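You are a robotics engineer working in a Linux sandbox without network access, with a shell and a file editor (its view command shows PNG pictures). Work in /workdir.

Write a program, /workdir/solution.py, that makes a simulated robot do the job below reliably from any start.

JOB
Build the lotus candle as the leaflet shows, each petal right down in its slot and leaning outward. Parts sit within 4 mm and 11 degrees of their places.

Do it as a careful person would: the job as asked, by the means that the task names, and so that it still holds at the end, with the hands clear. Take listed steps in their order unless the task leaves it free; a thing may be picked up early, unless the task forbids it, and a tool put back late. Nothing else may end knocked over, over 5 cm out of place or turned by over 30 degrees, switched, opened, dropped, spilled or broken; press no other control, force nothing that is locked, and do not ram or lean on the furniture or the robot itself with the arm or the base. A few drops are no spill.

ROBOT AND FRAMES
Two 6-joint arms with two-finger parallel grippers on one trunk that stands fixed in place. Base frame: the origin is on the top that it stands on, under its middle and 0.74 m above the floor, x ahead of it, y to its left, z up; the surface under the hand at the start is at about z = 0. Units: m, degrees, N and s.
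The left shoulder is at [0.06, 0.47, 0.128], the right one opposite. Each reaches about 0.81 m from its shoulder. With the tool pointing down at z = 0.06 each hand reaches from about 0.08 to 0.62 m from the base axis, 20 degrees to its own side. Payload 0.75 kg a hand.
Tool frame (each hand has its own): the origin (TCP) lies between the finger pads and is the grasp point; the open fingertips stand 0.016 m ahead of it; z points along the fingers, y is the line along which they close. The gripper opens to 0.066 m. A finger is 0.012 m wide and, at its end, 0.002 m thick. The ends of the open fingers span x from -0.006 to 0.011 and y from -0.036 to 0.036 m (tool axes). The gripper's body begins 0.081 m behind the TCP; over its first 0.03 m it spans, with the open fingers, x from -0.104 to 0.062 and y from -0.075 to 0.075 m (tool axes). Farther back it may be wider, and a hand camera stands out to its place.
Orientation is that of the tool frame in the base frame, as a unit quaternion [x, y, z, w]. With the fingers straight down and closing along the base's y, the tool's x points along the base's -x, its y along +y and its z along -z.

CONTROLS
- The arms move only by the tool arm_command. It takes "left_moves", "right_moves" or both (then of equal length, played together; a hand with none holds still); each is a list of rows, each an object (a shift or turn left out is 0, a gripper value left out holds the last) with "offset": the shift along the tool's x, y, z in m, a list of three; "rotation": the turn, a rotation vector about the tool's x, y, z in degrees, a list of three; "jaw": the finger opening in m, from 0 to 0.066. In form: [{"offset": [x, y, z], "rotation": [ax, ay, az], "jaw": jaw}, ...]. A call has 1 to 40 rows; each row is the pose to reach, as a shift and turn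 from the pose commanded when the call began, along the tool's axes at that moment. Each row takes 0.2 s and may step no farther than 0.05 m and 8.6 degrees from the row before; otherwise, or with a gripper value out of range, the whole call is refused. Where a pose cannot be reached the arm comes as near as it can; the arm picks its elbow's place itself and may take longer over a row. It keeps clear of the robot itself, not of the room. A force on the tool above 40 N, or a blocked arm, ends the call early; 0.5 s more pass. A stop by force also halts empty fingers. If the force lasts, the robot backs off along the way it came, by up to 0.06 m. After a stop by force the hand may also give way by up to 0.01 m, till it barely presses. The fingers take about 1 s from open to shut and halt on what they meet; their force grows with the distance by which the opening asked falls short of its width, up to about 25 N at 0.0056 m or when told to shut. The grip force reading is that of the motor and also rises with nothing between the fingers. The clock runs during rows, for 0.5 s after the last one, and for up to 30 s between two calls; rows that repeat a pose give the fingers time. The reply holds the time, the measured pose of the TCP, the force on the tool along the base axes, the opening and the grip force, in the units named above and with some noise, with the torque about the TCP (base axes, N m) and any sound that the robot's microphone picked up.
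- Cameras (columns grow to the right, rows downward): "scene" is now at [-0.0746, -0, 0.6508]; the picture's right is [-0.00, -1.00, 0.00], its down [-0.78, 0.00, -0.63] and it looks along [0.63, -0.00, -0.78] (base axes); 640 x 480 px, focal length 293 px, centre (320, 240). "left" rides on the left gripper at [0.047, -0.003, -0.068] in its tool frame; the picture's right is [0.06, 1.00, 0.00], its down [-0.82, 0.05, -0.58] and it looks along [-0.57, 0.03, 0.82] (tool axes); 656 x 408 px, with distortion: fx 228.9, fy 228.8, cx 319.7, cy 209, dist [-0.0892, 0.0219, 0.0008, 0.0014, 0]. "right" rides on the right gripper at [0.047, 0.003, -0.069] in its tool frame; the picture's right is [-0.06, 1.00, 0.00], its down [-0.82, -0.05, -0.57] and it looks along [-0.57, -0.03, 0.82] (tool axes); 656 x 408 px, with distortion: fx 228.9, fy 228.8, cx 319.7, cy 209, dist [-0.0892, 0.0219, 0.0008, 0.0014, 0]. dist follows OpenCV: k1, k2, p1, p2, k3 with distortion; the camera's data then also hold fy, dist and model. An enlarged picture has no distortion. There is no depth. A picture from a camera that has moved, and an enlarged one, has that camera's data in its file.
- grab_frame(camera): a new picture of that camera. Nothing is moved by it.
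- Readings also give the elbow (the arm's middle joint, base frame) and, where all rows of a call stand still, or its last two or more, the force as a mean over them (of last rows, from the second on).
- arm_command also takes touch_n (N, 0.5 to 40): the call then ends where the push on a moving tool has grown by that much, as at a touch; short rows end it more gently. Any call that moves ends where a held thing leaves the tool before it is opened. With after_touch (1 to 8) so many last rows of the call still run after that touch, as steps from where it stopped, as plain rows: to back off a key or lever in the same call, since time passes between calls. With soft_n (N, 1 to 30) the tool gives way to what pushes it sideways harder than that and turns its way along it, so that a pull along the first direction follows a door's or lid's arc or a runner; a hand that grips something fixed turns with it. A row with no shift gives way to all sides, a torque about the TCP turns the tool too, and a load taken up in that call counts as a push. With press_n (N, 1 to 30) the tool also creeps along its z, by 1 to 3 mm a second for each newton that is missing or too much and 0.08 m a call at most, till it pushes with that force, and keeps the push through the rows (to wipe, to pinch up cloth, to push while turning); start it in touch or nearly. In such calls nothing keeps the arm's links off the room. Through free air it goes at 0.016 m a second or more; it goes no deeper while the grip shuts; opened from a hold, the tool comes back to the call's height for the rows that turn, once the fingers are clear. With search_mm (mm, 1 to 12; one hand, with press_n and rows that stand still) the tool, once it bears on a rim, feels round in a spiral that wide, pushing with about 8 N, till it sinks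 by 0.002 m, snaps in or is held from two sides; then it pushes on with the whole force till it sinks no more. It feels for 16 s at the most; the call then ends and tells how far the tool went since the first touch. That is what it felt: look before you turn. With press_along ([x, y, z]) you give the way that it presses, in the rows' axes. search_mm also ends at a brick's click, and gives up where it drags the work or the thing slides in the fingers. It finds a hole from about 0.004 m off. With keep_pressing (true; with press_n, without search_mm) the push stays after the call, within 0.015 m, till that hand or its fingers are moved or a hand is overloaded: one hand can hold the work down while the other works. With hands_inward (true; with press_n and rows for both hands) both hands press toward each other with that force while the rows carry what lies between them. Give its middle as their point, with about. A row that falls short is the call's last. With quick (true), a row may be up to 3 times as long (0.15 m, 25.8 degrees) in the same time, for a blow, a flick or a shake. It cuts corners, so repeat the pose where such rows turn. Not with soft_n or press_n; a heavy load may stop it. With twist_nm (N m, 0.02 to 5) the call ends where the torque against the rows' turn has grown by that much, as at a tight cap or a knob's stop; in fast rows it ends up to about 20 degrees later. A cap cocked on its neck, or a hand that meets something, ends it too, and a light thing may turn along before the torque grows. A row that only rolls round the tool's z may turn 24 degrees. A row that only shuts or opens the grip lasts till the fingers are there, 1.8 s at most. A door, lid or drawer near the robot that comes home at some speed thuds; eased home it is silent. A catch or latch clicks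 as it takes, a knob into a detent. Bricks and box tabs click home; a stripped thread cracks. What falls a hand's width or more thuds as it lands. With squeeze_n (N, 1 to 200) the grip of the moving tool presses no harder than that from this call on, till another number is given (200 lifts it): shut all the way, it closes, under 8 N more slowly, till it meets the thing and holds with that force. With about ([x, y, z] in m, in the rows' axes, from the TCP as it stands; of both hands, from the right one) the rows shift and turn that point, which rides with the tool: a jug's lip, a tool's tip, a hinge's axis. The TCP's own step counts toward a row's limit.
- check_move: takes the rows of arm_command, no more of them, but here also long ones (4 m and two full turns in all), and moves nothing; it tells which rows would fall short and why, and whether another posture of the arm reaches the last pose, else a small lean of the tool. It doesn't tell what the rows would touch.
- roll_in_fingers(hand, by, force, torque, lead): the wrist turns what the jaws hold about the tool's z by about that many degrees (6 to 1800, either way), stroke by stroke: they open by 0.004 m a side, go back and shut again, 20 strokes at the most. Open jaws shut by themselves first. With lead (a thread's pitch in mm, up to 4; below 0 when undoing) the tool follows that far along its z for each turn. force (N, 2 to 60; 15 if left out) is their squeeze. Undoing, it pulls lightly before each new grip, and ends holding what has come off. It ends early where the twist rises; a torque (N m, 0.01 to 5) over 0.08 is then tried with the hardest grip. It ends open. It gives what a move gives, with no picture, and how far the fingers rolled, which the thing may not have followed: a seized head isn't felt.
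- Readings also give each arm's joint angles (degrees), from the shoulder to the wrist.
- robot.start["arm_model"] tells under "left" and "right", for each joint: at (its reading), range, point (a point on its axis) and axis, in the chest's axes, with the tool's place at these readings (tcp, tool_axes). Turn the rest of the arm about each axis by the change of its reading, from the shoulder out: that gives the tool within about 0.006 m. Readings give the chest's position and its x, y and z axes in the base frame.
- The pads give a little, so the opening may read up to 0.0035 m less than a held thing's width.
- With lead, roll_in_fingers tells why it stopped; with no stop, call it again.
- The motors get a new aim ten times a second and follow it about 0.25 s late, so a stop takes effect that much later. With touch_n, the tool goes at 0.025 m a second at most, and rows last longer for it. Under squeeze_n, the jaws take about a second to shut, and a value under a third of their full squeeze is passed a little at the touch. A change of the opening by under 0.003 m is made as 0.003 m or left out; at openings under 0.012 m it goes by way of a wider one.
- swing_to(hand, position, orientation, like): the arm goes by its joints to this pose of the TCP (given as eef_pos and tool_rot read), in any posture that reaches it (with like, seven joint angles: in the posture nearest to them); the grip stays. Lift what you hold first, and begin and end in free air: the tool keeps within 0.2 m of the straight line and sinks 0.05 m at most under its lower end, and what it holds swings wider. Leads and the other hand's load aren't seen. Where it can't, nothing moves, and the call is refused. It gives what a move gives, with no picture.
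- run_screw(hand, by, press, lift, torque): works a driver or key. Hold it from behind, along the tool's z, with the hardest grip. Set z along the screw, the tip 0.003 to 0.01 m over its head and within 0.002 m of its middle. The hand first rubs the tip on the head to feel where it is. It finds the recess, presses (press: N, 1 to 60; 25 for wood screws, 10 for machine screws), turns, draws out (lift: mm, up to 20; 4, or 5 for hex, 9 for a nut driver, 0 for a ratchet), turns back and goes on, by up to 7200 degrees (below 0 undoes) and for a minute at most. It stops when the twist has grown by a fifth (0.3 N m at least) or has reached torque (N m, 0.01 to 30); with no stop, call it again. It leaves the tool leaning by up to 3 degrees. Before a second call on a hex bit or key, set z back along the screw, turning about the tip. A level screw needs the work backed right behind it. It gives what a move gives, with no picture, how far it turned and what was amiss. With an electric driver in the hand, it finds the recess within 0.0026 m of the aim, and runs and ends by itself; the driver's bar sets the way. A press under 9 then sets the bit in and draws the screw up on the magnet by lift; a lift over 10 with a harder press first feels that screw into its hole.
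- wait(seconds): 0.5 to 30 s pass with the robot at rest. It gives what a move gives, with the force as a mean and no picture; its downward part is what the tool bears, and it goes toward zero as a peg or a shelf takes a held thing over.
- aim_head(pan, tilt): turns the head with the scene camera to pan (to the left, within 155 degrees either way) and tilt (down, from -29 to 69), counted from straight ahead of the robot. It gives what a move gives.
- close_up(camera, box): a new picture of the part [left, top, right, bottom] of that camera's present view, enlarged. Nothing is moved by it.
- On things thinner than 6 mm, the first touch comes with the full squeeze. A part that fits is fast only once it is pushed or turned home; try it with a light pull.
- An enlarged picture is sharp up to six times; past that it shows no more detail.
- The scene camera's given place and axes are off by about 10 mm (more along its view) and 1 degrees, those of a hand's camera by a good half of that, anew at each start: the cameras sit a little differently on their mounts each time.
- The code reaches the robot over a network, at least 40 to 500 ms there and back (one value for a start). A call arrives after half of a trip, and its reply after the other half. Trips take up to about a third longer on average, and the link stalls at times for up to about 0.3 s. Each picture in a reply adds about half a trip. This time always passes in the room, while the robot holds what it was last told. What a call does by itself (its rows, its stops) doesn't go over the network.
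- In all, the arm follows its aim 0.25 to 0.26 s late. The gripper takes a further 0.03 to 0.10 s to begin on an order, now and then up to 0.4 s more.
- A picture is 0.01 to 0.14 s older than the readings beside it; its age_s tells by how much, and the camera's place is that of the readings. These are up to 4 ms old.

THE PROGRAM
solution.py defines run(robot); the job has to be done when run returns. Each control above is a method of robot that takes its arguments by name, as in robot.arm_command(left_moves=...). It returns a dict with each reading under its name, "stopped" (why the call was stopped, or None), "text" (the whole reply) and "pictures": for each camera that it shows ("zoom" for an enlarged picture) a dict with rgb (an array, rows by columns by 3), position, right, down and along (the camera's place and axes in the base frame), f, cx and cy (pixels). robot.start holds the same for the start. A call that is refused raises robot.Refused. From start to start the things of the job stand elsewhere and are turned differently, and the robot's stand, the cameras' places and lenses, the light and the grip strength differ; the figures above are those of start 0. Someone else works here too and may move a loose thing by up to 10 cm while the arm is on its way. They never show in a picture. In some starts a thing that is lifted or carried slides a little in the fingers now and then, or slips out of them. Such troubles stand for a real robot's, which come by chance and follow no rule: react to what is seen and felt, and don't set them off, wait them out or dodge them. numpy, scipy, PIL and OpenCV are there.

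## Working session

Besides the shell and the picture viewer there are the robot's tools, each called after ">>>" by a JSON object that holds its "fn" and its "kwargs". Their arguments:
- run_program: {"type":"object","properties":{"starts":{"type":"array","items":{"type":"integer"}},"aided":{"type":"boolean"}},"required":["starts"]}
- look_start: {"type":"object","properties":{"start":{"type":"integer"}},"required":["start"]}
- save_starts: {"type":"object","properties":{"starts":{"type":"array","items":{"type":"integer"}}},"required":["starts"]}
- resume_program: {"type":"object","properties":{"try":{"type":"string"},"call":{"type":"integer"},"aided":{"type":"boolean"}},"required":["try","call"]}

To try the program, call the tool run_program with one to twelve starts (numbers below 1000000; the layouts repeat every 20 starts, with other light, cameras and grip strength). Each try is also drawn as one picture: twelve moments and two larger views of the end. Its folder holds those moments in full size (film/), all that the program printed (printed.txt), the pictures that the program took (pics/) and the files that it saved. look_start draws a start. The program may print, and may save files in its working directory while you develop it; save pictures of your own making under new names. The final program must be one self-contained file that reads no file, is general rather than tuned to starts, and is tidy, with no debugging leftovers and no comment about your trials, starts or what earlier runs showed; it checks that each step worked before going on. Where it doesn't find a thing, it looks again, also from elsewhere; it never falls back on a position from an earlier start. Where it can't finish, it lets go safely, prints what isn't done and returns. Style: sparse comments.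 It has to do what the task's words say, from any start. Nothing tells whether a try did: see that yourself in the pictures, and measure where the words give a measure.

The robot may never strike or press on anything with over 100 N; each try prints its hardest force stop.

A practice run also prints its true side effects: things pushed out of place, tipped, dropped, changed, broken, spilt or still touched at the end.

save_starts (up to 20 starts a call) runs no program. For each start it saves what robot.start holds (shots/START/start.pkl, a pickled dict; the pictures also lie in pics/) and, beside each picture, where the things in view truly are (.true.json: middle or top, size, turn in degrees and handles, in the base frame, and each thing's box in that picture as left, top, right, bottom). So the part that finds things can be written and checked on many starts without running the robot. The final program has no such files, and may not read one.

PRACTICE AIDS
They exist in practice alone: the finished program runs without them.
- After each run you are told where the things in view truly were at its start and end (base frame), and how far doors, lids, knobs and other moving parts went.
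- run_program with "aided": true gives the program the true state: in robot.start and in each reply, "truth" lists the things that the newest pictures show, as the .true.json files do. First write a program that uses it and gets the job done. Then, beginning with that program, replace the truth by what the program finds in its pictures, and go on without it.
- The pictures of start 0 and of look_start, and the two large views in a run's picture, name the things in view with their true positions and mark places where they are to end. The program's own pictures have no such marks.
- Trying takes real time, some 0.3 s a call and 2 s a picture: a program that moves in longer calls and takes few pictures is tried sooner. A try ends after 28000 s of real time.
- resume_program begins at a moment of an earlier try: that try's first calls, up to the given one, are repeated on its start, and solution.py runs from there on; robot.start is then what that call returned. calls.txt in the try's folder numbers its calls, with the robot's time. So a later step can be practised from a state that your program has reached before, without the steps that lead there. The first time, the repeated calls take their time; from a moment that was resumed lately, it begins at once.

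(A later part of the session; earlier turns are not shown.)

>>> {"fn": "run_program", "kwargs": {"starts": [202,218,215,217,216,81,226,229,230,233,234,239]}}

```text
start 202: the program ran to its end; ended at 1571 s after 663 calls; force stops 0; side effects: none; picture: runs/042_start202/film.png
truly, at the start (base frame, m): lotus base middle [0.311, -0.083, 0.026], turned -95.0 degrees; lotus petal middle [0.253, 0.236, 0.035], turned -89.0 degrees; lotus petal middle [0.254, 0.166, 0.035], turned -89.0 degrees; lotus petal middle [0.255, 0.096, 0.035], turned -89.0 degrees; lotus petal middle [0.349, 0.36, 0.002], turned -65.0 degrees; lotus petal middle [0.324, 0.167, 0.035], turned -89.0 degrees; lotus petal middle [0.325, 0.097, 0.035], turned -89.0 degrees; lotus petal middle [0.443, 0.228, 0.002], turned -3.0 degrees; lotus petal middle [0.394, 0.116, 0.035], turned -89.0 degrees; lotus petal middle [0.286, -0.265, 0.039], turned -86.0 degrees; lotus petal middle [0.29, -0.335, 0.039], turned -86.0 degrees; lotus petal middle [0.157, -0.344, 0.002], turned -111.0 degrees; lotus petal middle [0.356, -0.26, 0.039], turned -86.0 degrees; lotus petal middle [0.36, -0.33, 0.039], turned -86.0 degrees; lotus petal middle [0.364, -0.4, 0.039], turned -86.0 degrees; lotus petal middle [0.418, -0.248, 0.038], turned -86.0 degrees
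truly, at the end (base frame, m): lotus base middle [0.311, -0.083, 0.026], turned -95.0 degrees; lotus petal middle [0.353, -0.004, 0.04], turned -27.0 degrees; lotus petal middle [0.232, -0.042, 0.04], turned 63.0 degrees; lotus petal middle [0.226, -0.11, 0.04], turned 108.0 degrees; lotus petal middle [0.338, -0.168, 0.04], turned -162.0 degrees; lotus petal middle [0.284, 0.002, 0.04], turned 18.0 degrees; lotus petal middle [0.397, -0.055, 0.04], turned -72.0 degrees; lotus petal middle [0.391, -0.124, 0.04], turned -117.0 degrees; lotus petal middle [0.271, -0.163, 0.04], turned 153.0 degrees; lotus petal middle [0.337, -0.137, 0.057], turned -155.0 degrees; lotus petal middle [0.345, -0.033, 0.057], turned -35.0 degrees; lotus petal middle [0.286, -0.029, 0.057], turned 25.0 degrees; lotus petal middle [0.277, -0.132, 0.057], turned 145.0 degrees; lotus petal middle [0.252, -0.078, 0.057], turned 85.0 degrees; lotus petal middle [0.371, -0.088, 0.057], turned -95.0 degrees; lotus petal middle [0.333, -0.108, 0.069], turned -140.0 degrees
DROP blue 4 [250. -56. 115.] from base 69
Trouble: dropped
DROP pink 9 [267. -88. 112.] from base 43
Trouble: dropped
DROP pink 11 [ 339. -266.   73.] from base 179
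Trouble: dropped
The pink petal is not as expected; looking again.
DROP white 16 [299. -75. 113.] from base 18
Trouble: dropped
The lotus candle is built.
time 1568 calls 663 seated 19

start 218: the program ran to its end; ended at 1436 s after 650 calls; force stops 0; side effects: none; picture: runs/042_start218/film.png
truly, at the start (base frame, m): lotus base middle [0.34, -0.114, 0.026], turned -97.0 degrees; lotus petal middle [0.165, 0.225, 0.017], turned -76.0 degrees; lotus petal middle [0.242, 0.184, 0.035], turned -61.0 degrees; lotus petal middle [0.277, 0.123, 0.035], turned -61.0 degrees; lotus petal middle [0.266, 0.329, 0.016], turned 165.0 degrees; lotus petal middle [0.303, 0.218, 0.035], turned -61.0 degrees; lotus petal middle [0.338, 0.157, 0.035], turned -61.0 degrees; lotus petal middle [0.548, 0.183, 0.002], turned -173.0 degrees; lotus petal middle [0.39, 0.207, 0.035], turned -61.0 degrees; lotus petal middle [0.253, -0.336, 0.039], turned -92.0 degrees; lotus petal middle [0.25, -0.406, 0.039], turned -92.0 degrees; lotus petal middle [0.247, -0.476, 0.039], turned -92.0 degrees; lotus petal middle [0.323, -0.339, 0.039], turned -92.0 degrees; lotus petal middle [0.32, -0.409, 0.039], turned -92.0 degrees; lotus petal middle [0.277, -0.549, 0.002], turned -177.0 degrees; lotus petal middle [0.386, -0.333, 0.038], turned -92.0 degrees
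truly, at the end (base frame, m): lotus base middle [0.341, -0.114, 0.026], turned -97.0 degrees; lotus petal middle [0.296, -0.192, 0.04], turned 150.0 degrees; lotus petal middle [0.254, -0.138, 0.04], turned 105.0 degrees; lotus petal middle [0.364, -0.2, 0.04], turned -165.0 degrees; lotus petal middle [0.262, -0.07, 0.04], turned 60.0 degrees; lotus petal middle [0.316, -0.028, 0.04], turned 15.0 degrees; lotus petal middle [0.427, -0.09, 0.04], turned -75.0 degrees; lotus petal middle [0.418, -0.158, 0.04], turned -120.0 degrees; lotus petal middle [0.385, -0.036, 0.04], turned -30.0 degrees; lotus petal middle [0.281, -0.107, 0.057], turned 83.0 degrees; lotus petal middle [0.305, -0.162, 0.057], turned 143.0 degrees; lotus petal middle [0.4, -0.121, 0.057], turned -97.0 degrees; lotus petal middle [0.377, -0.066, 0.057], turned -37.0 degrees; lotus petal middle [0.318, -0.058, 0.057], turned 23.0 degrees; lotus petal middle [0.364, -0.169, 0.057], turned -157.0 degrees; lotus petal middle [0.361, -0.14, 0.069], turned -142.0 degrees
DROP blue 4 [279. -80. 111.] from base 70
Trouble: dropped
The blue petal is not as expected; looking again.
DROP pink 8 [ 390. -207.  147.] from base 105
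Trouble: dropped
DROP pink 12 [ 393. -176.  120.] from base 81
Trouble: dropped
DROP white 16 [ 416. -263.  125.] from base 167
Trouble: dropped
The lotus candle is built.
time 1434 calls 650 seated 19

start 215: the program ran to its end; ended at 1716 s after 700 calls; force stops 0; side effects: none; picture: runs/042_start215/film.png
truly, at the start (base frame, m): lotus base middle [0.29, -0.05, 0.026], turned -98.0 degrees; lotus petal middle [0.179, 0.286, 0.017], turned -80.0 degrees; lotus petal middle [0.226, 0.21, 0.035], turned -90.0 degrees; lotus petal middle [0.226, 0.14, 0.035], turned -90.0 degrees; lotus petal middle [0.281, 0.383, 0.002], turned -20.0 degrees; lotus petal middle [0.296, 0.21, 0.035], turned -90.0 degrees; lotus petal middle [0.296, 0.14, 0.035], turned -90.0 degrees; lotus petal middle [0.477, 0.284, 0.002], turned -104.0 degrees; lotus petal middle [0.366, 0.157, 0.035], turned -90.0 degrees; lotus petal middle [0.177, -0.288, 0.002], turned -168.0 degrees; lotus petal middle [0.23, -0.348, 0.039], turned -91.0 degrees; lotus petal middle [0.071, -0.237, 0.002], turned 27.0 degrees; lotus petal middle [0.301, -0.279, 0.039], turned -91.0 degrees; lotus petal middle [0.3, -0.349, 0.039], turned -91.0 degrees; lotus petal middle [0.299, -0.419, 0.039], turned -91.0 degrees; lotus petal middle [0.364, -0.271, 0.038], turned -91.0 degrees
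truly, at the end (base frame, m): lotus base middle [0.29, -0.05, 0.026], turned -98.0 degrees; lotus petal middle [0.244, -0.127, 0.04], turned 149.0 degrees; lotus petal middle [0.377, -0.028, 0.04], turned -76.0 degrees; lotus petal middle [0.203, -0.072, 0.04], turned 104.0 degrees; lotus petal middle [0.367, -0.095, 0.04], turned -121.0 degrees; lotus petal middle [0.213, -0.004, 0.04], turned 59.0 degrees; lotus petal middle [0.336, 0.027, 0.04], turned -31.0 degrees; lotus petal middle [0.312, -0.136, 0.04], turned -166.0 degrees; lotus petal middle [0.268, 0.037, 0.04], turned 14.0 degrees; lotus petal middle [0.253, -0.097, 0.057], turned 142.0 degrees; lotus petal middle [0.327, -0.003, 0.057], turned -38.0 degrees; lotus petal middle [0.349, -0.058, 0.057], turned -98.0 degrees; lotus petal middle [0.268, 0.006, 0.057], turned 22.0 degrees; lotus petal middle [0.23, -0.041, 0.057], turned 82.0 degrees; lotus petal middle [0.312, -0.105, 0.057], turned -158.0 degrees; lotus petal middle [0.27, -0.024, 0.069], turned 37.0 degrees
The blue petal is not as expected; looking again.
DROP blue 2 [401. 116. 133.] from base 195
Trouble: dropped
The blue petal is not as expected; looking again.
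DROP pink 10 [ 293. -164.  125.] from base 115
Trouble: dropped
DROP pink 13 [ 153. -253.   84.] from base 250
Trouble: dropped
DROP white 16 [280. -68. 112.] from base 26
Trouble: dropped
The lotus candle is built.
time 1715 calls 700 seated 19

start 217: the program ran to its end; ended at 2014 s after 754 calls; force stops 0; side effects: none; picture: runs/042_start217/film.png
truly, at the start (base frame, m): lotus base middle [0.346, -0.11, 0.026], turned -91.0 degrees; lotus petal middle [0.203, 0.217, 0.019], turned -107.0 degrees; lotus petal middle [0.246, 0.15, 0.035], turned -86.0 degrees; lotus petal middle [0.251, 0.08, 0.035], turned -86.0 degrees; lotus petal middle [0.377, 0.345, 0.002], turned 113.0 degrees; lotus petal middle [0.316, 0.155, 0.035], turned -86.0 degrees; lotus petal middle [0.321, 0.085, 0.035], turned -86.0 degrees; lotus petal middle [0.411, 0.202, 0.019], turned 58.0 degrees; lotus petal middle [0.389, 0.107, 0.035], turned -86.0 degrees; lotus petal middle [0.292, -0.313, 0.039], turned -108.0 degrees; lotus petal middle [0.27, -0.38, 0.039], turned -108.0 degrees; lotus petal middle [0.249, -0.447, 0.039], turned -108.0 degrees; lotus petal middle [0.358, -0.335, 0.039], turned -108.0 degrees; lotus petal middle [0.337, -0.401, 0.039], turned -108.0 degrees; lotus petal middle [0.316, -0.468, 0.039], turned -108.0 degrees; lotus petal middle [0.421, -0.345, 0.038], turned -108.0 degrees
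truly, at the end (base frame, m): lotus base middle [0.346, -0.109, 0.026], turned -91.0 degrees; lotus petal middle [0.429, -0.145, 0.04], turned -114.0 degrees; lotus petal middle [0.264, -0.074, 0.04], turned 66.0 degrees; lotus petal middle [0.379, -0.193, 0.04], turned -159.0 degrees; lotus petal middle [0.43, -0.077, 0.04], turned -69.0 degrees; lotus petal middle [0.314, -0.026, 0.04], turned 21.0 degrees; lotus petal middle [0.263, -0.142, 0.04], turned 111.0 degrees; lotus petal middle [0.311, -0.192, 0.04], turned 156.0 degrees; lotus petal middle [0.383, -0.028, 0.04], turned -24.0 degrees; lotus petal middle [0.406, -0.11, 0.057], turned -91.0 degrees; lotus petal middle [0.378, -0.058, 0.057], turned -31.0 degrees; lotus petal middle [0.286, -0.108, 0.057], turned 89.0 degrees; lotus petal middle [0.376, -0.162, 0.057], turned -151.0 degrees; lotus petal middle [0.318, -0.057, 0.057], turned 29.0 degrees; lotus petal middle [0.315, -0.161, 0.057], turned 149.0 degrees; lotus petal middle [0.369, -0.133, 0.069], turned -136.0 degrees
DROP blue 7 [ 321. -169.  112.] from base 69
Trouble: dropped
DROP pink 8 [ 302. -272.  122.] from base 172
Trouble: dropped
DROP pink 11 [ 334. -170.  113.] from base 65
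Trouble: dropped
The pink petal is not as expected; looking again.
DROP white 17 [ 432. -307.  121.] from base 218
Trouble: dropped
The lotus candle is built.
time 2011 calls 754 seated 19

start 216: the program ran to its end; ended at 2007 s after 796 calls; force stops 0; side effects: none; picture: runs/042_start216/film.png
truly, at the start (base frame, m): lotus base middle [0.35, -0.088, 0.026], turned -99.0 degrees; lotus petal middle [0.221, 0.233, 0.035], turned -75.0 degrees; lotus petal middle [0.239, 0.166, 0.035], turned -75.0 degrees; lotus petal middle [0.258, 0.098, 0.035], turned -75.0 degrees; lotus petal middle [0.288, 0.252, 0.035], turned -75.0 degrees; lotus petal middle [0.307, 0.184, 0.035], turned -75.0 degrees; lotus petal middle [0.325, 0.117, 0.035], turned -75.0 degrees; lotus petal middle [0.569, 0.14, 0.002], turned -134.0 degrees; lotus petal middle [0.388, 0.153, 0.035], turned -75.0 degrees; lotus petal middle [0.243, -0.302, 0.039], turned -86.0 degrees; lotus petal middle [0.248, -0.372, 0.039], turned -86.0 degrees; lotus petal middle [0.195, -0.476, 0.002], turned 158.0 degrees; lotus petal middle [0.313, -0.297, 0.039], turned -86.0 degrees; lotus petal middle [0.318, -0.367, 0.039], turned -86.0 degrees; lotus petal middle [0.322, -0.437, 0.039], turned -86.0 degrees; lotus petal middle [0.376, -0.284, 0.038], turned -86.0 degrees
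truly, at the end (base frame, m): lotus base middle [0.35, -0.088, 0.026], turned -99.0 degrees; lotus petal middle [0.274, -0.041, 0.04], turned 58.0 degrees; lotus petal middle [0.371, -0.176, 0.04], turned -167.0 degrees; lotus petal middle [0.303, -0.164, 0.04], turned 148.0 degrees; lotus petal middle [0.263, -0.108, 0.04], turned 103.0 degrees; lotus petal middle [0.33, -0.001, 0.04], turned 13.0 degrees; lotus petal middle [0.437, -0.068, 0.04], turned -77.0 degrees; lotus petal middle [0.427, -0.135, 0.04], turned -122.0 degrees; lotus petal middle [0.398, -0.013, 0.04], turned -32.0 degrees; lotus petal middle [0.388, -0.042, 0.057], turned -39.0 degrees; lotus petal middle [0.291, -0.078, 0.057], turned 81.0 degrees; lotus petal middle [0.329, -0.032, 0.057], turned 21.0 degrees; lotus petal middle [0.312, -0.135, 0.057], turned 141.0 degrees; lotus petal middle [0.409, -0.099, 0.057], turned -99.0 degrees; lotus petal middle [0.371, -0.145, 0.057], turned -159.0 degrees; lotus petal middle [0.376, -0.07, 0.069], turned -54.0 degrees
DROP blue 1 [290.  68. 111.] from base 165
Trouble: dropped
DROP pink 9 [306. -78. 110.] from base 46
Trouble: dropped
DROP pink 13 [275. -71. 111.] from base 78
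Trouble: dropped
DROP white 16 [ 410. -186.  123.] from base 117
Trouble: dropped
Trouble: the grip missed the white petal
The lotus candle is built.
time 2006 calls 796 seated 19

start 81: the program ran to its end; ended at 1842 s after 719 calls; force stops 0; side effects: none; picture: runs/042_start81/film.png
truly, at the start (base frame, m): lotus base middle [0.286, 0.048, 0.026], turned -81.0 degrees; lotus petal middle [0.233, 0.366, 0.035], turned -90.0 degrees; lotus petal middle [0.233, 0.296, 0.035], turned -90.0 degrees; lotus petal middle [0.232, 0.226, 0.035], turned -90.0 degrees; lotus petal middle [0.288, 0.437, 0.002], turned 177.0 degrees; lotus petal middle [0.303, 0.296, 0.035], turned -90.0 degrees; lotus petal middle [0.302, 0.226, 0.035], turned -90.0 degrees; lotus petal middle [0.463, 0.396, 0.002], turned -161.0 degrees; lotus petal middle [0.372, 0.243, 0.035], turned -90.0 degrees; lotus petal middle [0.138, -0.207, 0.039], turned -71.0 degrees; lotus petal middle [0.16, -0.274, 0.039], turned -71.0 degrees; lotus petal middle [0.183, -0.34, 0.039], turned -71.0 degrees; lotus petal middle [0.204, -0.185, 0.039], turned -71.0 degrees; lotus petal middle [0.227, -0.251, 0.039], turned -71.0 degrees; lotus petal middle [0.249, -0.317, 0.039], turned -71.0 degrees; lotus petal middle [0.261, -0.156, 0.038], turned -71.0 degrees
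truly, at the end (base frame, m): lotus base middle [0.286, 0.048, 0.026], turned -81.0 degrees; lotus petal middle [0.307, 0.135, 0.04], turned -13.0 degrees; lotus petal middle [0.333, -0.028, 0.04], turned -148.0 degrees; lotus petal middle [0.21, 0.001, 0.04], turned 122.0 degrees; lotus petal middle [0.267, -0.039, 0.04], turned 167.0 degrees; lotus petal middle [0.239, 0.124, 0.04], turned 32.0 degrees; lotus petal middle [0.199, 0.068, 0.04], turned 77.0 degrees; lotus petal middle [0.373, 0.028, 0.04], turned -103.0 degrees; lotus petal middle [0.363, 0.095, 0.04], turned -58.0 degrees; lotus petal middle [0.227, 0.039, 0.057], turned 99.0 degrees; lotus petal middle [0.324, 0.001, 0.057], turned -141.0 degrees; lotus petal middle [0.265, -0.008, 0.057], turned 159.0 degrees; lotus petal middle [0.308, 0.104, 0.057], turned -21.0 degrees; lotus petal middle [0.249, 0.095, 0.057], turned 39.0 degrees; lotus petal middle [0.345, 0.058, 0.057], turned -81.0 degrees; lotus petal middle [0.305, 0.075, 0.069], turned -36.0 degrees
DROP blue 7 [128. 242. 349.] from base 247
Trouble: dropped
DROP pink 8 [ 237. -224.  168.] from base 277
Trouble: dropped
DROP pink 12 [238. -29. 146.] from base 90
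Trouble: dropped
The pink petal is not as expected; looking again.
DROP white 17 [280.   7. 120.] from base 41
Trouble: dropped
The candle is not as expected; looking again.
The lotus candle is built.
time 1838 calls 719 seated 19

start 226: the program ran to its end; ended at 2359 s after 963 calls; force stops 0; side effects: none; picture: runs/042_start226/film.png
truly, at the start (base frame, m): lotus base middle [0.347, 0.004, 0.026], turned -92.0 degrees; lotus petal middle [0.232, 0.36, 0.035], turned -109.0 degrees; lotus petal middle [0.209, 0.294, 0.035], turned -109.0 degrees; lotus petal middle [0.187, 0.228, 0.035], turned -109.0 degrees; lotus petal middle [0.298, 0.338, 0.035], turned -109.0 degrees; lotus petal middle [0.276, 0.272, 0.035], turned -109.0 degrees; lotus petal middle [0.253, 0.205, 0.035], turned -109.0 degrees; lotus petal middle [0.466, 0.361, 0.002], turned 115.0 degrees; lotus petal middle [0.325, 0.199, 0.035], turned -109.0 degrees; lotus petal middle [0.272, -0.198, 0.039], turned -100.0 degrees; lotus petal middle [0.233, -0.262, 0.021], turned -92.0 degrees; lotus petal middle [0.248, -0.336, 0.039], turned -100.0 degrees; lotus petal middle [0.341, -0.211, 0.039], turned -100.0 degrees; lotus petal middle [0.329, -0.279, 0.039], turned -100.0 degrees; lotus petal middle [0.317, -0.348, 0.039], turned -100.0 degrees; lotus petal middle [0.405, -0.213, 0.038], turned -100.0 degrees
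truly, at the end (base frame, m): lotus base middle [0.347, 0.004, 0.026], turned -92.0 degrees; lotus petal middle [0.265, 0.04, 0.04], turned 66.0 degrees; lotus petal middle [0.315, 0.087, 0.04], turned 21.0 degrees; lotus petal middle [0.263, -0.028, 0.04], turned 111.0 degrees; lotus petal middle [0.428, -0.033, 0.04], turned -114.0 degrees; lotus petal middle [0.43, 0.035, 0.04], turned -69.0 degrees; lotus petal middle [0.378, -0.08, 0.04], turned -159.0 degrees; lotus petal middle [0.309, -0.078, 0.04], turned 156.0 degrees; lotus petal middle [0.384, 0.085, 0.04], turned -24.0 degrees; lotus petal middle [0.375, -0.049, 0.057], turned -152.0 degrees; lotus petal middle [0.407, 0.002, 0.057], turned -92.0 degrees; lotus petal middle [0.287, 0.006, 0.057], turned 88.0 degrees; lotus petal middle [0.318, 0.056, 0.057], turned 28.0 degrees; lotus petal middle [0.378, 0.054, 0.057], turned -32.0 degrees; lotus petal middle [0.315, -0.047, 0.057], turned 148.0 degrees; lotus petal middle [0.324, 0.027, 0.069], turned 42.0 degrees
DROP blue 7 [501. 376.  61.] from base 403
Trouble: dropped
DROP pink 10 [373.  42. 111.] from base 46
Trouble: dropped
DROP pink 11 [ 364. -124.  153.] from base 128
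Trouble: dropped
The pink petal is not as expected; looking again.
Trouble: the pink petal sticks in its rack
The pink petal is not as expected; looking again.
DROP white 15 [ 394. -196.  124.] from base 204
Trouble: dropped
The lotus candle is built.
time 2356 calls 963 seated 19

start 229: the program ran to its end; ended at 3593 s after 1182 calls; force stops 0; side effects: none; picture: runs/042_start229/film.png
truly, at the start (base frame, m): lotus base middle [0.335, -0.095, 0.026], turned -84.0 degrees; lotus petal middle [0.276, 0.23, 0.035], turned -90.0 degrees; lotus petal middle [0.276, 0.16, 0.035], turned -90.0 degrees; lotus petal middle [0.276, 0.09, 0.035], turned -90.0 degrees; lotus petal middle [0.255, 0.348, 0.002], turned 42.0 degrees; lotus petal middle [0.346, 0.16, 0.035], turned -90.0 degrees; lotus petal middle [0.346, 0.09, 0.035], turned -90.0 degrees; lotus petal middle [0.47, 0.311, 0.002], turned -172.0 degrees; lotus petal middle [0.416, 0.107, 0.035], turned -90.0 degrees; lotus petal middle [0.237, -0.308, 0.039], turned -92.0 degrees; lotus petal middle [0.235, -0.378, 0.039], turned -92.0 degrees; lotus petal middle [0.233, -0.448, 0.039], turned -92.0 degrees; lotus petal middle [0.307, -0.31, 0.039], turned -92.0 degrees; lotus petal middle [0.305, -0.38, 0.039], turned -92.0 degrees; lotus petal middle [0.303, -0.45, 0.039], turned -92.0 degrees; lotus petal middle [0.37, -0.303, 0.038], turned -92.0 degrees
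truly, at the end (base frame, m): lotus base middle [0.335, -0.096, 0.026], turned -84.0 degrees; lotus petal middle [0.414, -0.053, 0.04], turned -62.0 degrees; lotus petal middle [0.249, -0.07, 0.04], turned 73.0 degrees; lotus petal middle [0.257, -0.138, 0.04], turned 118.0 degrees; lotus petal middle [0.421, -0.121, 0.04], turned -107.0 degrees; lotus petal middle [0.293, -0.017, 0.04], turned 28.0 degrees; lotus petal middle [0.309, -0.181, 0.04], turned 163.0 degrees; lotus petal middle [0.378, -0.174, 0.04], turned -152.0 degrees; lotus petal middle [0.361, -0.01, 0.04], turned -17.0 degrees; lotus petal middle [0.36, -0.041, 0.057], turned -24.0 degrees; lotus petal middle [0.276, -0.102, 0.057], turned 96.0 degrees; lotus petal middle [0.395, -0.09, 0.057], turned -84.0 degrees; lotus petal middle [0.3, -0.047, 0.057], turned 36.0 degrees; lotus petal middle [0.371, -0.144, 0.057], turned -144.0 degrees; lotus petal middle [0.311, -0.15, 0.057], turned 156.0 degrees; lotus petal middle [0.361, -0.116, 0.069], turned -129.0 degrees
DROP blue 2 [353.  46. 112.] from base 144
Trouble: dropped
DROP pink 10 [ 361. -146.  119.] from base 58
Trouble: dropped
Trouble: no blue petal where one was seen
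DROP pink 11 [ 357. -202.  130.] from base 109
Trouble: dropped
DROP white 16 [ 366. -335.  116.] from base 241
Trouble: dropped
Not seated: white petal 1, candle 1
time 3593 calls 1182 seated 17

start 230: the program ran to its end; ended at 3249 s after 1032 calls; force stops 0; side effects: none; picture: runs/042_start230/film.png
truly, at the start (base frame, m): lotus base middle [0.29, -0.094, 0.026], turned -90.0 degrees; lotus petal middle [0.276, 0.23, 0.035], turned -90.0 degrees; lotus petal middle [0.14, 0.057, 0.002], turned 129.0 degrees; lotus petal middle [0.276, 0.09, 0.035], turned -90.0 degrees; lotus petal middle [0.202, 0.304, 0.002], turned 180.0 degrees; lotus petal middle [0.346, 0.16, 0.035], turned -90.0 degrees; lotus petal middle [0.346, 0.09, 0.035], turned -90.0 degrees; lotus petal middle [0.439, 0.175, 0.019], turned 118.0 degrees; lotus petal middle [0.416, 0.107, 0.035], turned -90.0 degrees; lotus petal middle [0.189, -0.288, 0.002], turned -82.0 degrees; lotus petal middle [0.281, -0.369, 0.039], turned -93.0 degrees; lotus petal middle [0.227, -0.441, 0.015], turned -114.0 degrees; lotus petal middle [0.355, -0.303, 0.039], turned -93.0 degrees; lotus petal middle [0.351, -0.373, 0.039], turned -93.0 degrees; lotus petal middle [0.348, -0.443, 0.039], turned -93.0 degrees; lotus petal middle [0.418, -0.297, 0.038], turned -93.0 degrees
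truly, at the end (base frame, m): lotus base middle [0.29, -0.094, 0.026], turned -90.0 degrees; lotus petal middle [0.207, -0.06, 0.04], turned 67.0 degrees; lotus petal middle [0.255, -0.177, 0.04], turned 157.0 degrees; lotus petal middle [0.372, -0.06, 0.04], turned -68.0 degrees; lotus petal middle [0.323, -0.177, 0.04], turned -158.0 degrees; lotus petal middle [0.325, -0.012, 0.04], turned -23.0 degrees; lotus petal middle [0.207, -0.128, 0.04], turned 112.0 degrees; lotus petal middle [0.372, -0.129, 0.04], turned -113.0 degrees; lotus petal middle [0.256, -0.011, 0.04], turned 22.0 degrees; lotus petal middle [0.35, -0.095, 0.057], turned -90.0 degrees; lotus petal middle [0.26, -0.042, 0.057], turned 30.0 degrees; lotus petal middle [0.26, -0.146, 0.057], turned 150.0 degrees; lotus petal middle [0.23, -0.093, 0.057], turned 90.0 degrees; lotus petal middle [0.32, -0.146, 0.057], turned -150.0 degrees; lotus petal middle [0.32, -0.043, 0.057], turned -30.0 degrees; lotus petal middle [0.313, -0.071, 0.069], turned -45.0 degrees
DROP blue 2 [287. -90. 112.] from base 6
Trouble: dropped
The blue petal is not as expected; looking again.
DROP pink 8 [ 276. -367.  102.] from base 275
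Trouble: dropped
DROP pink 13 [ 292. -274.  141.] from base 181
Trouble: dropped
DROP white 17 [ 410. -402.  112.] from base 331
Trouble: dropped
Not seated: white petal 3, candle 1
time 3249 calls 1032 seated 17

start 233: the program ran to its end; ended at 1600 s after 662 calls; force stops 0; side effects: none; picture: runs/042_start233/film.png
truly, at the start (base frame, m): lotus base middle [0.338, -0.015, 0.026], turned -84.0 degrees; lotus petal middle [0.244, 0.315, 0.035], turned -96.0 degrees; lotus petal middle [0.237, 0.245, 0.035], turned -96.0 degrees; lotus petal middle [0.145, 0.191, 0.002], turned 78.0 degrees; lotus petal middle [0.278, 0.418, 0.002], turned 154.0 degrees; lotus petal middle [0.306, 0.238, 0.035], turned -96.0 degrees; lotus petal middle [0.299, 0.168, 0.035], turned -96.0 degrees; lotus petal middle [0.437, 0.237, 0.002], turned -150.0 degrees; lotus petal middle [0.37, 0.178, 0.035], turned -96.0 degrees; lotus petal middle [0.224, -0.196, 0.039], turned -100.0 degrees; lotus petal middle [0.212, -0.265, 0.039], turned -100.0 degrees; lotus petal middle [0.2, -0.334, 0.039], turned -100.0 degrees; lotus petal middle [0.293, -0.209, 0.039], turned -100.0 degrees; lotus petal middle [0.281, -0.277, 0.039], turned -100.0 degrees; lotus petal middle [0.269, -0.346, 0.039], turned -100.0 degrees; lotus petal middle [0.357, -0.211, 0.038], turned -100.0 degrees
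truly, at the end (base frame, m): lotus base middle [0.338, -0.015, 0.026], turned -84.0 degrees; lotus petal middle [0.295, 0.064, 0.04], turned 28.0 degrees; lotus petal middle [0.259, -0.058, 0.04], turned 118.0 degrees; lotus petal middle [0.38, -0.094, 0.04], turned -152.0 degrees; lotus petal middle [0.424, -0.04, 0.04], turned -107.0 degrees; lotus petal middle [0.364, 0.071, 0.04], turned -17.0 degrees; lotus petal middle [0.252, 0.01, 0.04], turned 73.0 degrees; lotus petal middle [0.312, -0.101, 0.04], turned 163.0 degrees; lotus petal middle [0.416, 0.027, 0.04], turned -62.0 degrees; lotus petal middle [0.278, -0.021, 0.057], turned 96.0 degrees; lotus petal middle [0.362, 0.04, 0.057], turned -24.0 degrees; lotus petal middle [0.313, -0.07, 0.057], turned 156.0 degrees; lotus petal middle [0.397, -0.009, 0.057], turned -84.0 degrees; lotus petal middle [0.372, -0.064, 0.057], turned -144.0 degrees; lotus petal middle [0.303, 0.034, 0.057], turned 36.0 degrees; lotus petal middle [0.358, 0.011, 0.069], turned -39.0 degrees
DROP blue 7 [331. -68. 109.] from base 53
Trouble: dropped
DROP pink 9 [363. -91. 129.] from base 78
Trouble: dropped
DROP pink 13 [ 266. -224.  130.] from base 221
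Trouble: dropped
DROP white 15 [ 340. -245.  112.] from base 229
Trouble: dropped
The lotus candle is built.
time 1595 calls 662 seated 19

start 234: the program ran to its end; ended at 1933 s after 811 calls; force stops 0; side effects: none; picture: runs/042_start234/film.png
truly, at the start (base frame, m): lotus base middle [0.356, 0.019, 0.026], turned -86.0 degrees; lotus petal middle [0.276, 0.33, 0.035], turned -90.0 degrees; lotus petal middle [0.276, 0.26, 0.035], turned -90.0 degrees; lotus petal middle [0.276, 0.19, 0.035], turned -90.0 degrees; lotus petal middle [0.373, 0.395, 0.002], turned -115.0 degrees; lotus petal middle [0.346, 0.26, 0.035], turned -90.0 degrees; lotus petal middle [0.346, 0.19, 0.035], turned -90.0 degrees; lotus petal middle [0.563, 0.315, 0.002], turned -56.0 degrees; lotus petal middle [0.416, 0.207, 0.035], turned -90.0 degrees; lotus petal middle [0.2, -0.189, 0.039], turned -93.0 degrees; lotus petal middle [0.196, -0.258, 0.039], turned -93.0 degrees; lotus petal middle [0.192, -0.328, 0.039], turned -93.0 degrees; lotus petal middle [0.27, -0.192, 0.039], turned -93.0 degrees; lotus petal middle [0.266, -0.262, 0.039], turned -93.0 degrees; lotus petal middle [0.262, -0.332, 0.039], turned -93.0 degrees; lotus petal middle [0.334, -0.187, 0.038], turned -93.0 degrees
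truly, at the end (base frame, m): lotus base middle [0.356, 0.019, 0.026], turned -86.0 degrees; lotus petal middle [0.397, -0.061, 0.04], turned -153.0 degrees; lotus petal middle [0.276, -0.021, 0.04], turned 117.0 degrees; lotus petal middle [0.271, 0.048, 0.04], turned 72.0 degrees; lotus petal middle [0.441, -0.008, 0.04], turned -108.0 degrees; lotus petal middle [0.316, 0.1, 0.04], turned 27.0 degrees; lotus petal middle [0.384, 0.105, 0.04], turned -18.0 degrees; lotus petal middle [0.328, -0.066, 0.04], turned 162.0 degrees; lotus petal middle [0.436, 0.06, 0.04], turned -63.0 degrees; lotus petal middle [0.322, 0.069, 0.057], turned 34.0 degrees; lotus petal middle [0.296, 0.015, 0.057], turned 94.0 degrees; lotus petal middle [0.39, -0.03, 0.057], turned -146.0 degrees; lotus petal middle [0.383, 0.073, 0.057], turned -26.0 degrees; lotus petal middle [0.416, 0.024, 0.057], turned -86.0 degrees; lotus petal middle [0.331, -0.035, 0.057], turned 154.0 degrees; lotus petal middle [0.332, 0.041, 0.069], turned 49.0 degrees
DROP blue 4 [371.  87. 113.] from base 69
Trouble: dropped
DROP pink 10 [ 190. -183.   75.] from base 262
Trouble: dropped
Trouble: stopped in row 10 (right hand): the held thing left the tool; the commanded pose is now the measured one
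DROP pink 12 [235.  40. 119.] from base 121
Trouble: dropped
Trouble: stopped in row 11 (left hand): the held thing left the tool; the commanded pose is now the measured one
DROP white 17 [ 335. -213.  117.] from base 234
Trouble: dropped
The lotus candle is built.
time 1930 calls 811 seated 19

start 239: the program ran to its end; ended at 3161 s after 969 calls; force stops 0; side effects: none; picture: runs/042_start239/film.png
truly, at the start (base frame, m): lotus base middle [0.293, -0.029, 0.026], turned -95.0 degrees; lotus petal middle [0.226, 0.28, 0.035], turned -90.0 degrees; lotus petal middle [0.226, 0.21, 0.035], turned -90.0 degrees; lotus petal middle [0.226, 0.14, 0.035], turned -90.0 degrees; lotus petal middle [0.194, 0.355, 0.002], turned 94.0 degrees; lotus petal middle [0.296, 0.21, 0.035], turned -90.0 degrees; lotus petal middle [0.296, 0.14, 0.035], turned -90.0 degrees; lotus petal middle [0.487, 0.271, 0.002], turned 159.0 degrees; lotus petal middle [0.366, 0.157, 0.035], turned -90.0 degrees; lotus petal middle [0.19, -0.256, 0.002], turned -177.0 degrees; lotus petal middle [0.238, -0.306, 0.039], turned -96.0 degrees; lotus petal middle [0.119, -0.357, 0.002], turned 114.0 degrees; lotus petal middle [0.315, -0.244, 0.039], turned -96.0 degrees; lotus petal middle [0.308, -0.314, 0.039], turned -96.0 degrees; lotus petal middle [0.3, -0.383, 0.039], turned -96.0 degrees; lotus petal middle [0.379, -0.242, 0.038], turned -96.0 degrees
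truly, at the end (base frame, m): lotus base middle [0.293, -0.029, 0.026], turned -95.0 degrees; lotus petal middle [0.268, 0.057, 0.04], turned 17.0 degrees; lotus petal middle [0.378, -0.002, 0.04], turned -73.0 degrees; lotus petal middle [0.214, 0.012, 0.04], turned 62.0 degrees; lotus petal middle [0.373, -0.07, 0.04], turned -118.0 degrees; lotus petal middle [0.335, 0.05, 0.04], turned -28.0 degrees; lotus petal middle [0.319, -0.115, 0.04], turned -163.0 degrees; lotus petal middle [0.251, -0.108, 0.04], turned 152.0 degrees; lotus petal middle [0.208, -0.056, 0.04], turned 107.0 degrees; lotus petal middle [0.268, 0.025, 0.057], turned 25.0 degrees; lotus petal middle [0.328, 0.02, 0.057], turned -35.0 degrees; lotus petal middle [0.353, -0.035, 0.057], turned -95.0 degrees; lotus petal middle [0.318, -0.083, 0.057], turned -155.0 degrees; lotus petal middle [0.233, -0.024, 0.057], turned 85.0 degrees; lotus petal middle [0.258, -0.078, 0.057], turned 145.0 degrees; lotus petal middle [0.318, -0.008, 0.069], turned -50.0 degrees
DROP blue 1 [205. 140. 101.] from base 190
Trouble: dropped
DROP pink 9 [ 320. -108.  121.] from base 84
Trouble: dropped
DROP pink 11 [279.   6. 117.] from base 37
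Trouble: dropped
DROP white 17 [ 347. -225.  120.] from base 204
Trouble: dropped
The lotus candle is built.
time 3159 calls 969 seated 19
```

```bash
cd /workdir; for s in 229 230 239; do echo == $s; sed -n '/seated (14 of/,$p' runs/042_start$s/dev.txt | grep "plan \|blocker\|>>\|lay \|seat \|DROP\|identify" | cut -c1-135 | head -42; done
```

```text
== 229
1661.5 #680 >> The pink petal is seated (14 of 19).
1668.1 #688 plan 1s w31 right R [354.5 -461.9 8.1|1.6 3.6 0.1]->('white', 2) p-10 k0.7 c1.0 open13
1684.0 #694 seat ('white', 2)
1712.8 #712 >> The white petal is seated (15 of 19).
1712.8 #712 plan 1s w31 right R [360.0 -303.8 8.1|-1.5 3.5 0.3]->('white', 3) p0 k0.7 c0.8 open13
1731.8 #719 seat ('white', 3)
1749.8 #732 >> The white petal is seated (16 of 19).
1749.8 #732 plan 1s w31 right R [358.4 -356.6 8.1|-0.2 3.4 0.2]->('white', 0) p10 k0.7 c1.2 open13
1761.9 #738 seat ('white', 0)
1764.7 #739 DROP
1767.7 #741 >> Trouble: dropped
1788.1 #755 identify 1s [241, 242] ('[375.4 -338.8 23.3|-32.0 82.3 -2.5]', False)
1788.1 #755 plan 7s w31 right R [356.5 -409.4 8.1|1.0 3.5 0.0]->('white', 1) p-10 k0.0 c0.7 open13
1808.5 #761 seat ('white', 1)
1825.8 #771 >> The white petal is seated (17 of 19).
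1825.8 #771 plan 6s w31 right L [375.4 -338.8 23.3|-32.0 82.3 -2.5]->('table', ('white', 0)) p-59 k0.0 c13.1 open13
1825.8 #771 plan 13s w31 right L [375.4 -338.8 23.3|-32.0 82.3 -2.5]->('table', ('white', 0)) p-69 k0.0 c13.0 open13
1859.7 #777 lay [257.7 13.2 2.2|85.7 59.0 0.0]
1887.3 #783 plan 8s w31 left L [257.7 13.2 1.7|85.7 59.0 0.0]->('table', ('white', 0)) p-60 k0.0 c12.9 open13
1887.3 #783 plan 18s w31 left L [257.7 13.2 1.7|85.7 59.0 0.0]->('table', ('white', 0)) p-60 k0.0 c12.2 open13
1933.8 #793 lay [237.8 14.7 2.2|85.7 59.0 0.0]
1952.9 #798 plan 8s w31 left L [237.8 14.7 1.7|85.7 59.0 0.0]->('table', ('white', 0)) p-60 k0.0 c12.9 open13
1952.9 #798 plan 12s w31 left L [237.8 14.7 1.7|85.7 59.0 0.0]->('table', ('white', 0)) p-60 k0.0 c12.2 open13
1988.9 #806 lay [257.7 13.2 2.2|85.7 59.0 0.0]
2008.7 #811 plan 9s w31 left L [257.7 13.2 1.7|85.7 59.0 0.0]->('table', ('white', 0)) p-60 k0.0 c12.9 open13
2008.7 #811 plan 16s w31 left L [257.7 13.2 1.7|85.7 59.0 0.0]->('table', ('white', 0)) p-60 k0.0 c12.2 open13
2045.4 #819 lay [167.9 95.9 2.2|-4.3 59.0 0.0]
2064.5 #824 plan 9s w31 left L [167.9 95.9 1.7|-4.3 59.0 0.0]->('table', ('white', 0)) p-80 k0.0 c12.6 open13
2064.5 #824 plan 11s w31 left L [167.9 95.9 1.7|-4.3 59.0 0.0]->('table', ('white', 0)) p-60 k0.0 c12.2 open13
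2101.3 #832 lay [169.3 115.8 2.2|-4.3 59.0 0.0]
2119.2 #837 plan 8s w31 left L [169.3 115.8 1.7|-4.3 59.0 0.0]->('table', ('white', 0)) p-80 k0.0 c12.6 open13
2119.2 #837 plan 14s w31 left L [169.3 115.8 1.7|-4.3 59.0 0.0]->('table', ('white', 0)) p-60 k0.0 c12.2 open13
2160.1 #847 lay [167.9 95.9 2.2|-4.3 59.0 0.0]
2176.2 #852 plan 7s w31 left L [167.9 95.9 1.7|-4.3 59.0 0.0]->('table', ('white', 0)) p-80 k0.0 c12.6 open13
2176.2 #852 plan 14s w31 left L [167.9 95.9 1.7|-4.3 59.0 0.0]->('table', ('white', 0)) p-60 k0.0 c12.2 open13
2208.3 #859 lay [170.8 135.7 2.2|-4.3 59.0 0.0]
2229.6 #864 plan 8s w31 left L [170.8 135.7 1.7|-4.3 59.0 0.0]->('table', ('white', 0)) p-80 k0.0 c12.7 open13
2229.6 #864 plan 15s w31 left L [170.8 135.7 1.7|-4.3 59.0 0.0]->('table', ('white', 0)) p-60 k0.0 c12.2 open13
2268.5 #872 lay [169.3 115.8 2.2|-4.3 59.0 0.0]
2285.7 #877 plan 11s w31 left L [169.3 115.8 1.7|-4.3 59.0 0.0]->('table', ('white', 0)) p-80 k0.0 c12.7 open13
2285.7 #877 plan 16s w31 left L [169.3 115.8 1.7|-4.3 59.0 0.0]->('table', ('white', 0)) p-60 k0.0 c12.2 open13
2321.3 #883 lay [172.3 155.7 2.2|-4.3 59.0 0.0]
== 230
1470.4 #527 >> The pink petal is seated (14 of 19).
1477.1 #535 plan 1s w31 right R [416.6 -294.1 8.1|-3.0 3.4 0.3]->('white', 0) p-9 k0.0 c0.7 open13
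1517.8 #541 seat ('white', 0)
1532.8 #552 >> The white petal is seated (15 of 19).
1532.8 #552 plan 1s w31 right R [414.2 -346.9 8.1|-1.1 3.4 0.2]->('white', 1) p-10 k1.3 c1.4 open13
1545.0 #558 seat ('white', 1)
1563.6 #570 >> The white petal is seated (16 of 19).
1563.6 #570 plan 1s w31 right R [411.8 -399.5 8.1|-0.6 3.5 0.2]->('white', 3) p-10 k0.0 c1.4 open13
1577.3 #576 seat ('white', 3)
1595.4 #589 >> The white petal is seated (17 of 19).
1595.4 #589 plan 0s w31 right R [409.4 -452.1 8.1|1.1 3.4 0.3]->('white', 2) p0 k0.0 c1.0 open13
1607.7 #595 seat ('white', 2)
1611.5 #596 DROP
1614.5 #598 >> Trouble: dropped
1660.6 #612 identify 1s [206, 207] ('[412.5 -397.7 22.7|0.9 80.0 -15.2]', False)
1660.6 #612 plan 6s w31 right L [412.5 -397.7 22.7|0.9 80.0 -15.2]->('table', ('white', 2)) p-80 k0.0 c13.2 open13
1660.6 #612 plan 13s w31 right L [412.5 -397.7 22.7|0.9 80.0 -15.2]->('table', ('white', 2)) p-80 k0.0 c13.2 open13
1690.3 #618 lay [424.6 7.6 2.2|90.4 59.0 0.0]
1710.0 #623 plan 7s w31 left L [424.6 7.6 1.7|90.4 59.0 0.0]->('table', ('white', 2)) p-60 k0.0 c12.4 open13
1710.0 #623 plan 11s w31 left L [424.6 7.6 1.7|90.4 59.0 0.0]->('table', ('white', 2)) p-50 k0.0 c12.1 open13
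1749.5 #634 lay [404.6 7.4 2.2|90.4 59.0 0.0]
1768.0 #639 plan 7s w31 left L [404.6 7.4 1.7|90.4 59.0 0.0]->('table', ('white', 2)) p-60 k0.0 c12.1 open13
1768.0 #639 plan 13s w31 left L [404.6 7.4 1.7|90.4 59.0 0.0]->('table', ('white', 2)) p-50 k0.0 c12.1 open13
1799.5 #647 lay [188.3 81.5 2.2|0.4 59.0 0.0]
1818.6 #652 plan 6s w31 left L [188.3 81.5 1.7|0.4 59.0 0.0]->('table', ('white', 2)) p-60 k0.0 c12.1 open13
1818.6 #652 plan 11s w31 left L [188.3 81.5 1.7|0.4 59.0 0.0]->('table', ('white', 2)) p-50 k0.0 c12.1 open13
1849.8 #659 lay [404.6 7.4 2.2|90.4 59.0 0.0]
1868.5 #664 plan 7s w31 left L [404.6 7.4 1.7|90.4 59.0 0.0]->('table', ('white', 2)) p-60 k0.0 c12.1 open13
1868.5 #664 plan 10s w31 left L [404.6 7.4 1.7|90.4 59.0 0.0]->('table', ('white', 2)) p-50 k0.0 c12.1 open13
1896.7 #672 lay [424.6 7.6 2.2|90.4 59.0 0.0]
1913.8 #677 plan 5s w31 right L [424.6 7.6 1.7|90.4 59.0 0.0]->('table', ('white', 2)) p-80 k0.0 c12.7 open13
1913.8 #677 plan 10s w31 left L [424.6 7.6 1.7|90.4 59.0 0.0]->('table', ('white', 2)) p-50 k0.0 c12.1 open13
1946.5 #685 lay [188.3 81.5 2.2|0.4 59.0 0.0]
1965.2 #690 plan 8s w31 left L [188.3 81.5 1.7|0.4 59.0 0.0]->('table', ('white', 2)) p-90 k0.0 c12.5 open13
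1965.2 #690 plan 10s w31 left L [188.3 81.5 1.7|0.4 59.0 0.0]->('table', ('white', 2)) p-50 k0.0 c12.1 open13
2005.1 #701 lay [188.2 101.5 2.2|0.4 59.0 0.0]
2020.5 #706 plan 6s w31 left L [188.2 101.5 1.7|0.4 59.0 0.0]->('table', ('white', 2)) p-60 k0.0 c12.4 open13
2020.5 #706 plan 13s w31 left L [188.2 101.5 1.7|0.4 59.0 0.0]->('table', ('white', 2)) p-50 k0.0 c12.1 open13
2055.4 #714 lay [424.6 7.6 2.2|90.4 59.0 0.0]
2075.4 #719 plan 8s w31 right L [424.6 7.6 1.7|90.4 59.0 0.0]->('table', ('white', 2)) p-80 k0.2 c12.7 open13
2075.4 #719 plan 11s w31 left L [424.6 7.6 1.7|90.4 59.0 0.0]->('table', ('white', 2)) p-50 k0.0 c12.1 open13
2115.7 #730 lay [188.3 81.5 2.2|0.4 59.0 0.0]
== 239
1416.1 #549 >> The pink petal is seated (14 of 19).
1422.0 #557 plan 2s w31 right R [371.0 -240.3 8.1|-6.0 3.4 0.2]->('white', 0) p-10 k0.0 c0.7 open13
1440.6 #564 seat ('white', 0)
1459.5 #577 >> The white petal is seated (15 of 19).
1459.5 #577 plan 1s w31 right R [365.6 -292.5 8.1|-5.7 3.5 0.2]->('white', 1) p-10 k1.3 c1.4 open13
1472.3 #583 seat ('white', 1)
1494.8 #597 >> The white petal is seated (16 of 19).
1494.8 #597 plan 1s w31 right R [354.4 -397.2 8.1|-3.3 3.3 0.2]->('white', 3) p0 k0.7 c0.8 open13
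1508.9 #603 seat ('white', 3)
1527.3 #616 >> The white petal is seated (17 of 19).
1527.3 #616 plan 0s w31 right R [359.8 -344.6 8.1|-5.4 3.4 0.3]->('white', 2) p-9 k0.0 c0.7 open13
1539.0 #622 seat ('white', 2)
1546.0 #623 DROP
1549.0 #625 >> Trouble: dropped
1571.5 #639 identify 1s [216, 217] ('[353.5 -205.3 2.4|118.9 81.0 3.2]', False)
1571.5 #639 plan 14s w31 right L [353.5 -205.3 2.4|118.9 81.0 3.2]->('table', ('white', 2)) p-90 k0.0 c13.5 open13
1571.5 #639 plan 20s w31 right L [353.5 -205.3 2.4|118.9 81.0 3.2]->('table', ('white', 2)) p-80 k0.0 c13.0 open13
1614.5 #645 lay [386.3 -164.5 2.2|-96.2 59.0 0.0]
1642.8 #651 plan 17s w31 right L [386.3 -164.5 1.7|-96.2 59.0 0.0]->('table', ('white', 2)) p-70 k0.0 c12.9 open13
1642.8 #651 plan 23s w31 right L [386.3 -164.5 1.7|-96.2 59.0 0.0]->('table', ('white', 2)) p-70 k0.0 c12.8 open13
1684.0 #658 lay [267.0 -151.6 2.2|-96.2 59.0 0.0]
1709.3 #663 plan 15s w31 right L [267.0 -151.6 1.7|-96.2 59.0 0.0]->('table', ('white', 2)) p-70 k0.0 c12.9 open13
1709.3 #663 plan 17s w31 right L [267.0 -151.6 1.7|-96.2 59.0 0.0]->('table', ('white', 2)) p-69 k0.5 c10.5 open13
1748.4 #669 lay [366.4 -162.4 2.2|-96.2 59.0 0.0]
1777.8 #674 plan 13s w31 right L [366.4 -162.4 1.7|-96.2 59.0 0.0]->('table', ('white', 2)) p-70 k0.0 c12.9 open13
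1777.8 #674 plan 14s w31 right L [366.4 -162.4 1.7|-96.2 59.0 0.0]->('table', ('white', 2)) p-70 k0.0 c12.8 open13
1814.5 #680 lay [286.9 -153.8 2.2|-96.2 59.0 0.0]
1841.2 #685 plan 14s w31 right L [286.9 -153.8 1.7|-96.2 59.0 0.0]->('table', ('white', 2)) p-70 k0.0 c12.9 open13
1841.2 #685 plan 19s w31 right L [286.9 -153.8 1.7|-96.2 59.0 0.0]->('table', ('white', 2)) p-70 k0.0 c12.8 open13
1881.6 #692 lay [406.2 -166.7 2.2|-96.2 59.0 0.0]
1906.7 #697 plan 14s w31 right L [406.2 -166.7 1.7|-96.2 59.0 0.0]->('table', ('white', 2)) p-70 k0.0 c12.9 open13
1906.7 #697 plan 19s w31 right L [406.2 -166.7 1.7|-96.2 59.0 0.0]->('table', ('white', 2)) p-70 k0.0 c12.8 open13
1953.5 #706 lay [366.4 -162.4 2.2|-96.2 59.0 0.0]
1976.6 #711 plan 13s w31 right L [366.4 -162.4 1.7|-96.2 59.0 0.0]->('table', ('white', 2)) p-70 k0.0 c12.9 open13
1976.6 #711 plan 16s w31 right L [366.4 -162.4 1.7|-96.2 59.0 0.0]->('table', ('white', 2)) p-69 k0.5 c10.5 open13
2017.4 #719 lay [386.3 -164.5 2.2|-96.2 59.0 0.0]
2044.3 #724 plan 14s w31 right L [386.3 -164.5 1.7|-96.2 59.0 0.0]->('table', ('white', 2)) p-70 k0.0 c12.9 open13
2044.3 #724 plan 22s w31 right L [386.3 -164.5 1.7|-96.2 59.0 0.0]->('table', ('white', 2)) p-69 k0.5 c10.5 open13
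2084.6 #731 lay [163.7 -216.7 2.2|-6.2 59.0 0.0]
2107.8 #736 plan 11s w31 right L [163.7 -216.7 1.7|-6.2 59.0 0.0]->('table', ('white', 2)) p-70 k0.0 c12.9 open13
2107.8 #736 plan 16s w31 right L [163.7 -216.7 1.7|-6.2 59.0 0.0]->('table', ('white', 2)) p-70 k0.0 c12.8 open13
2150.4 #743 lay [406.2 -166.7 2.2|-96.2 59.0 0.0]
```

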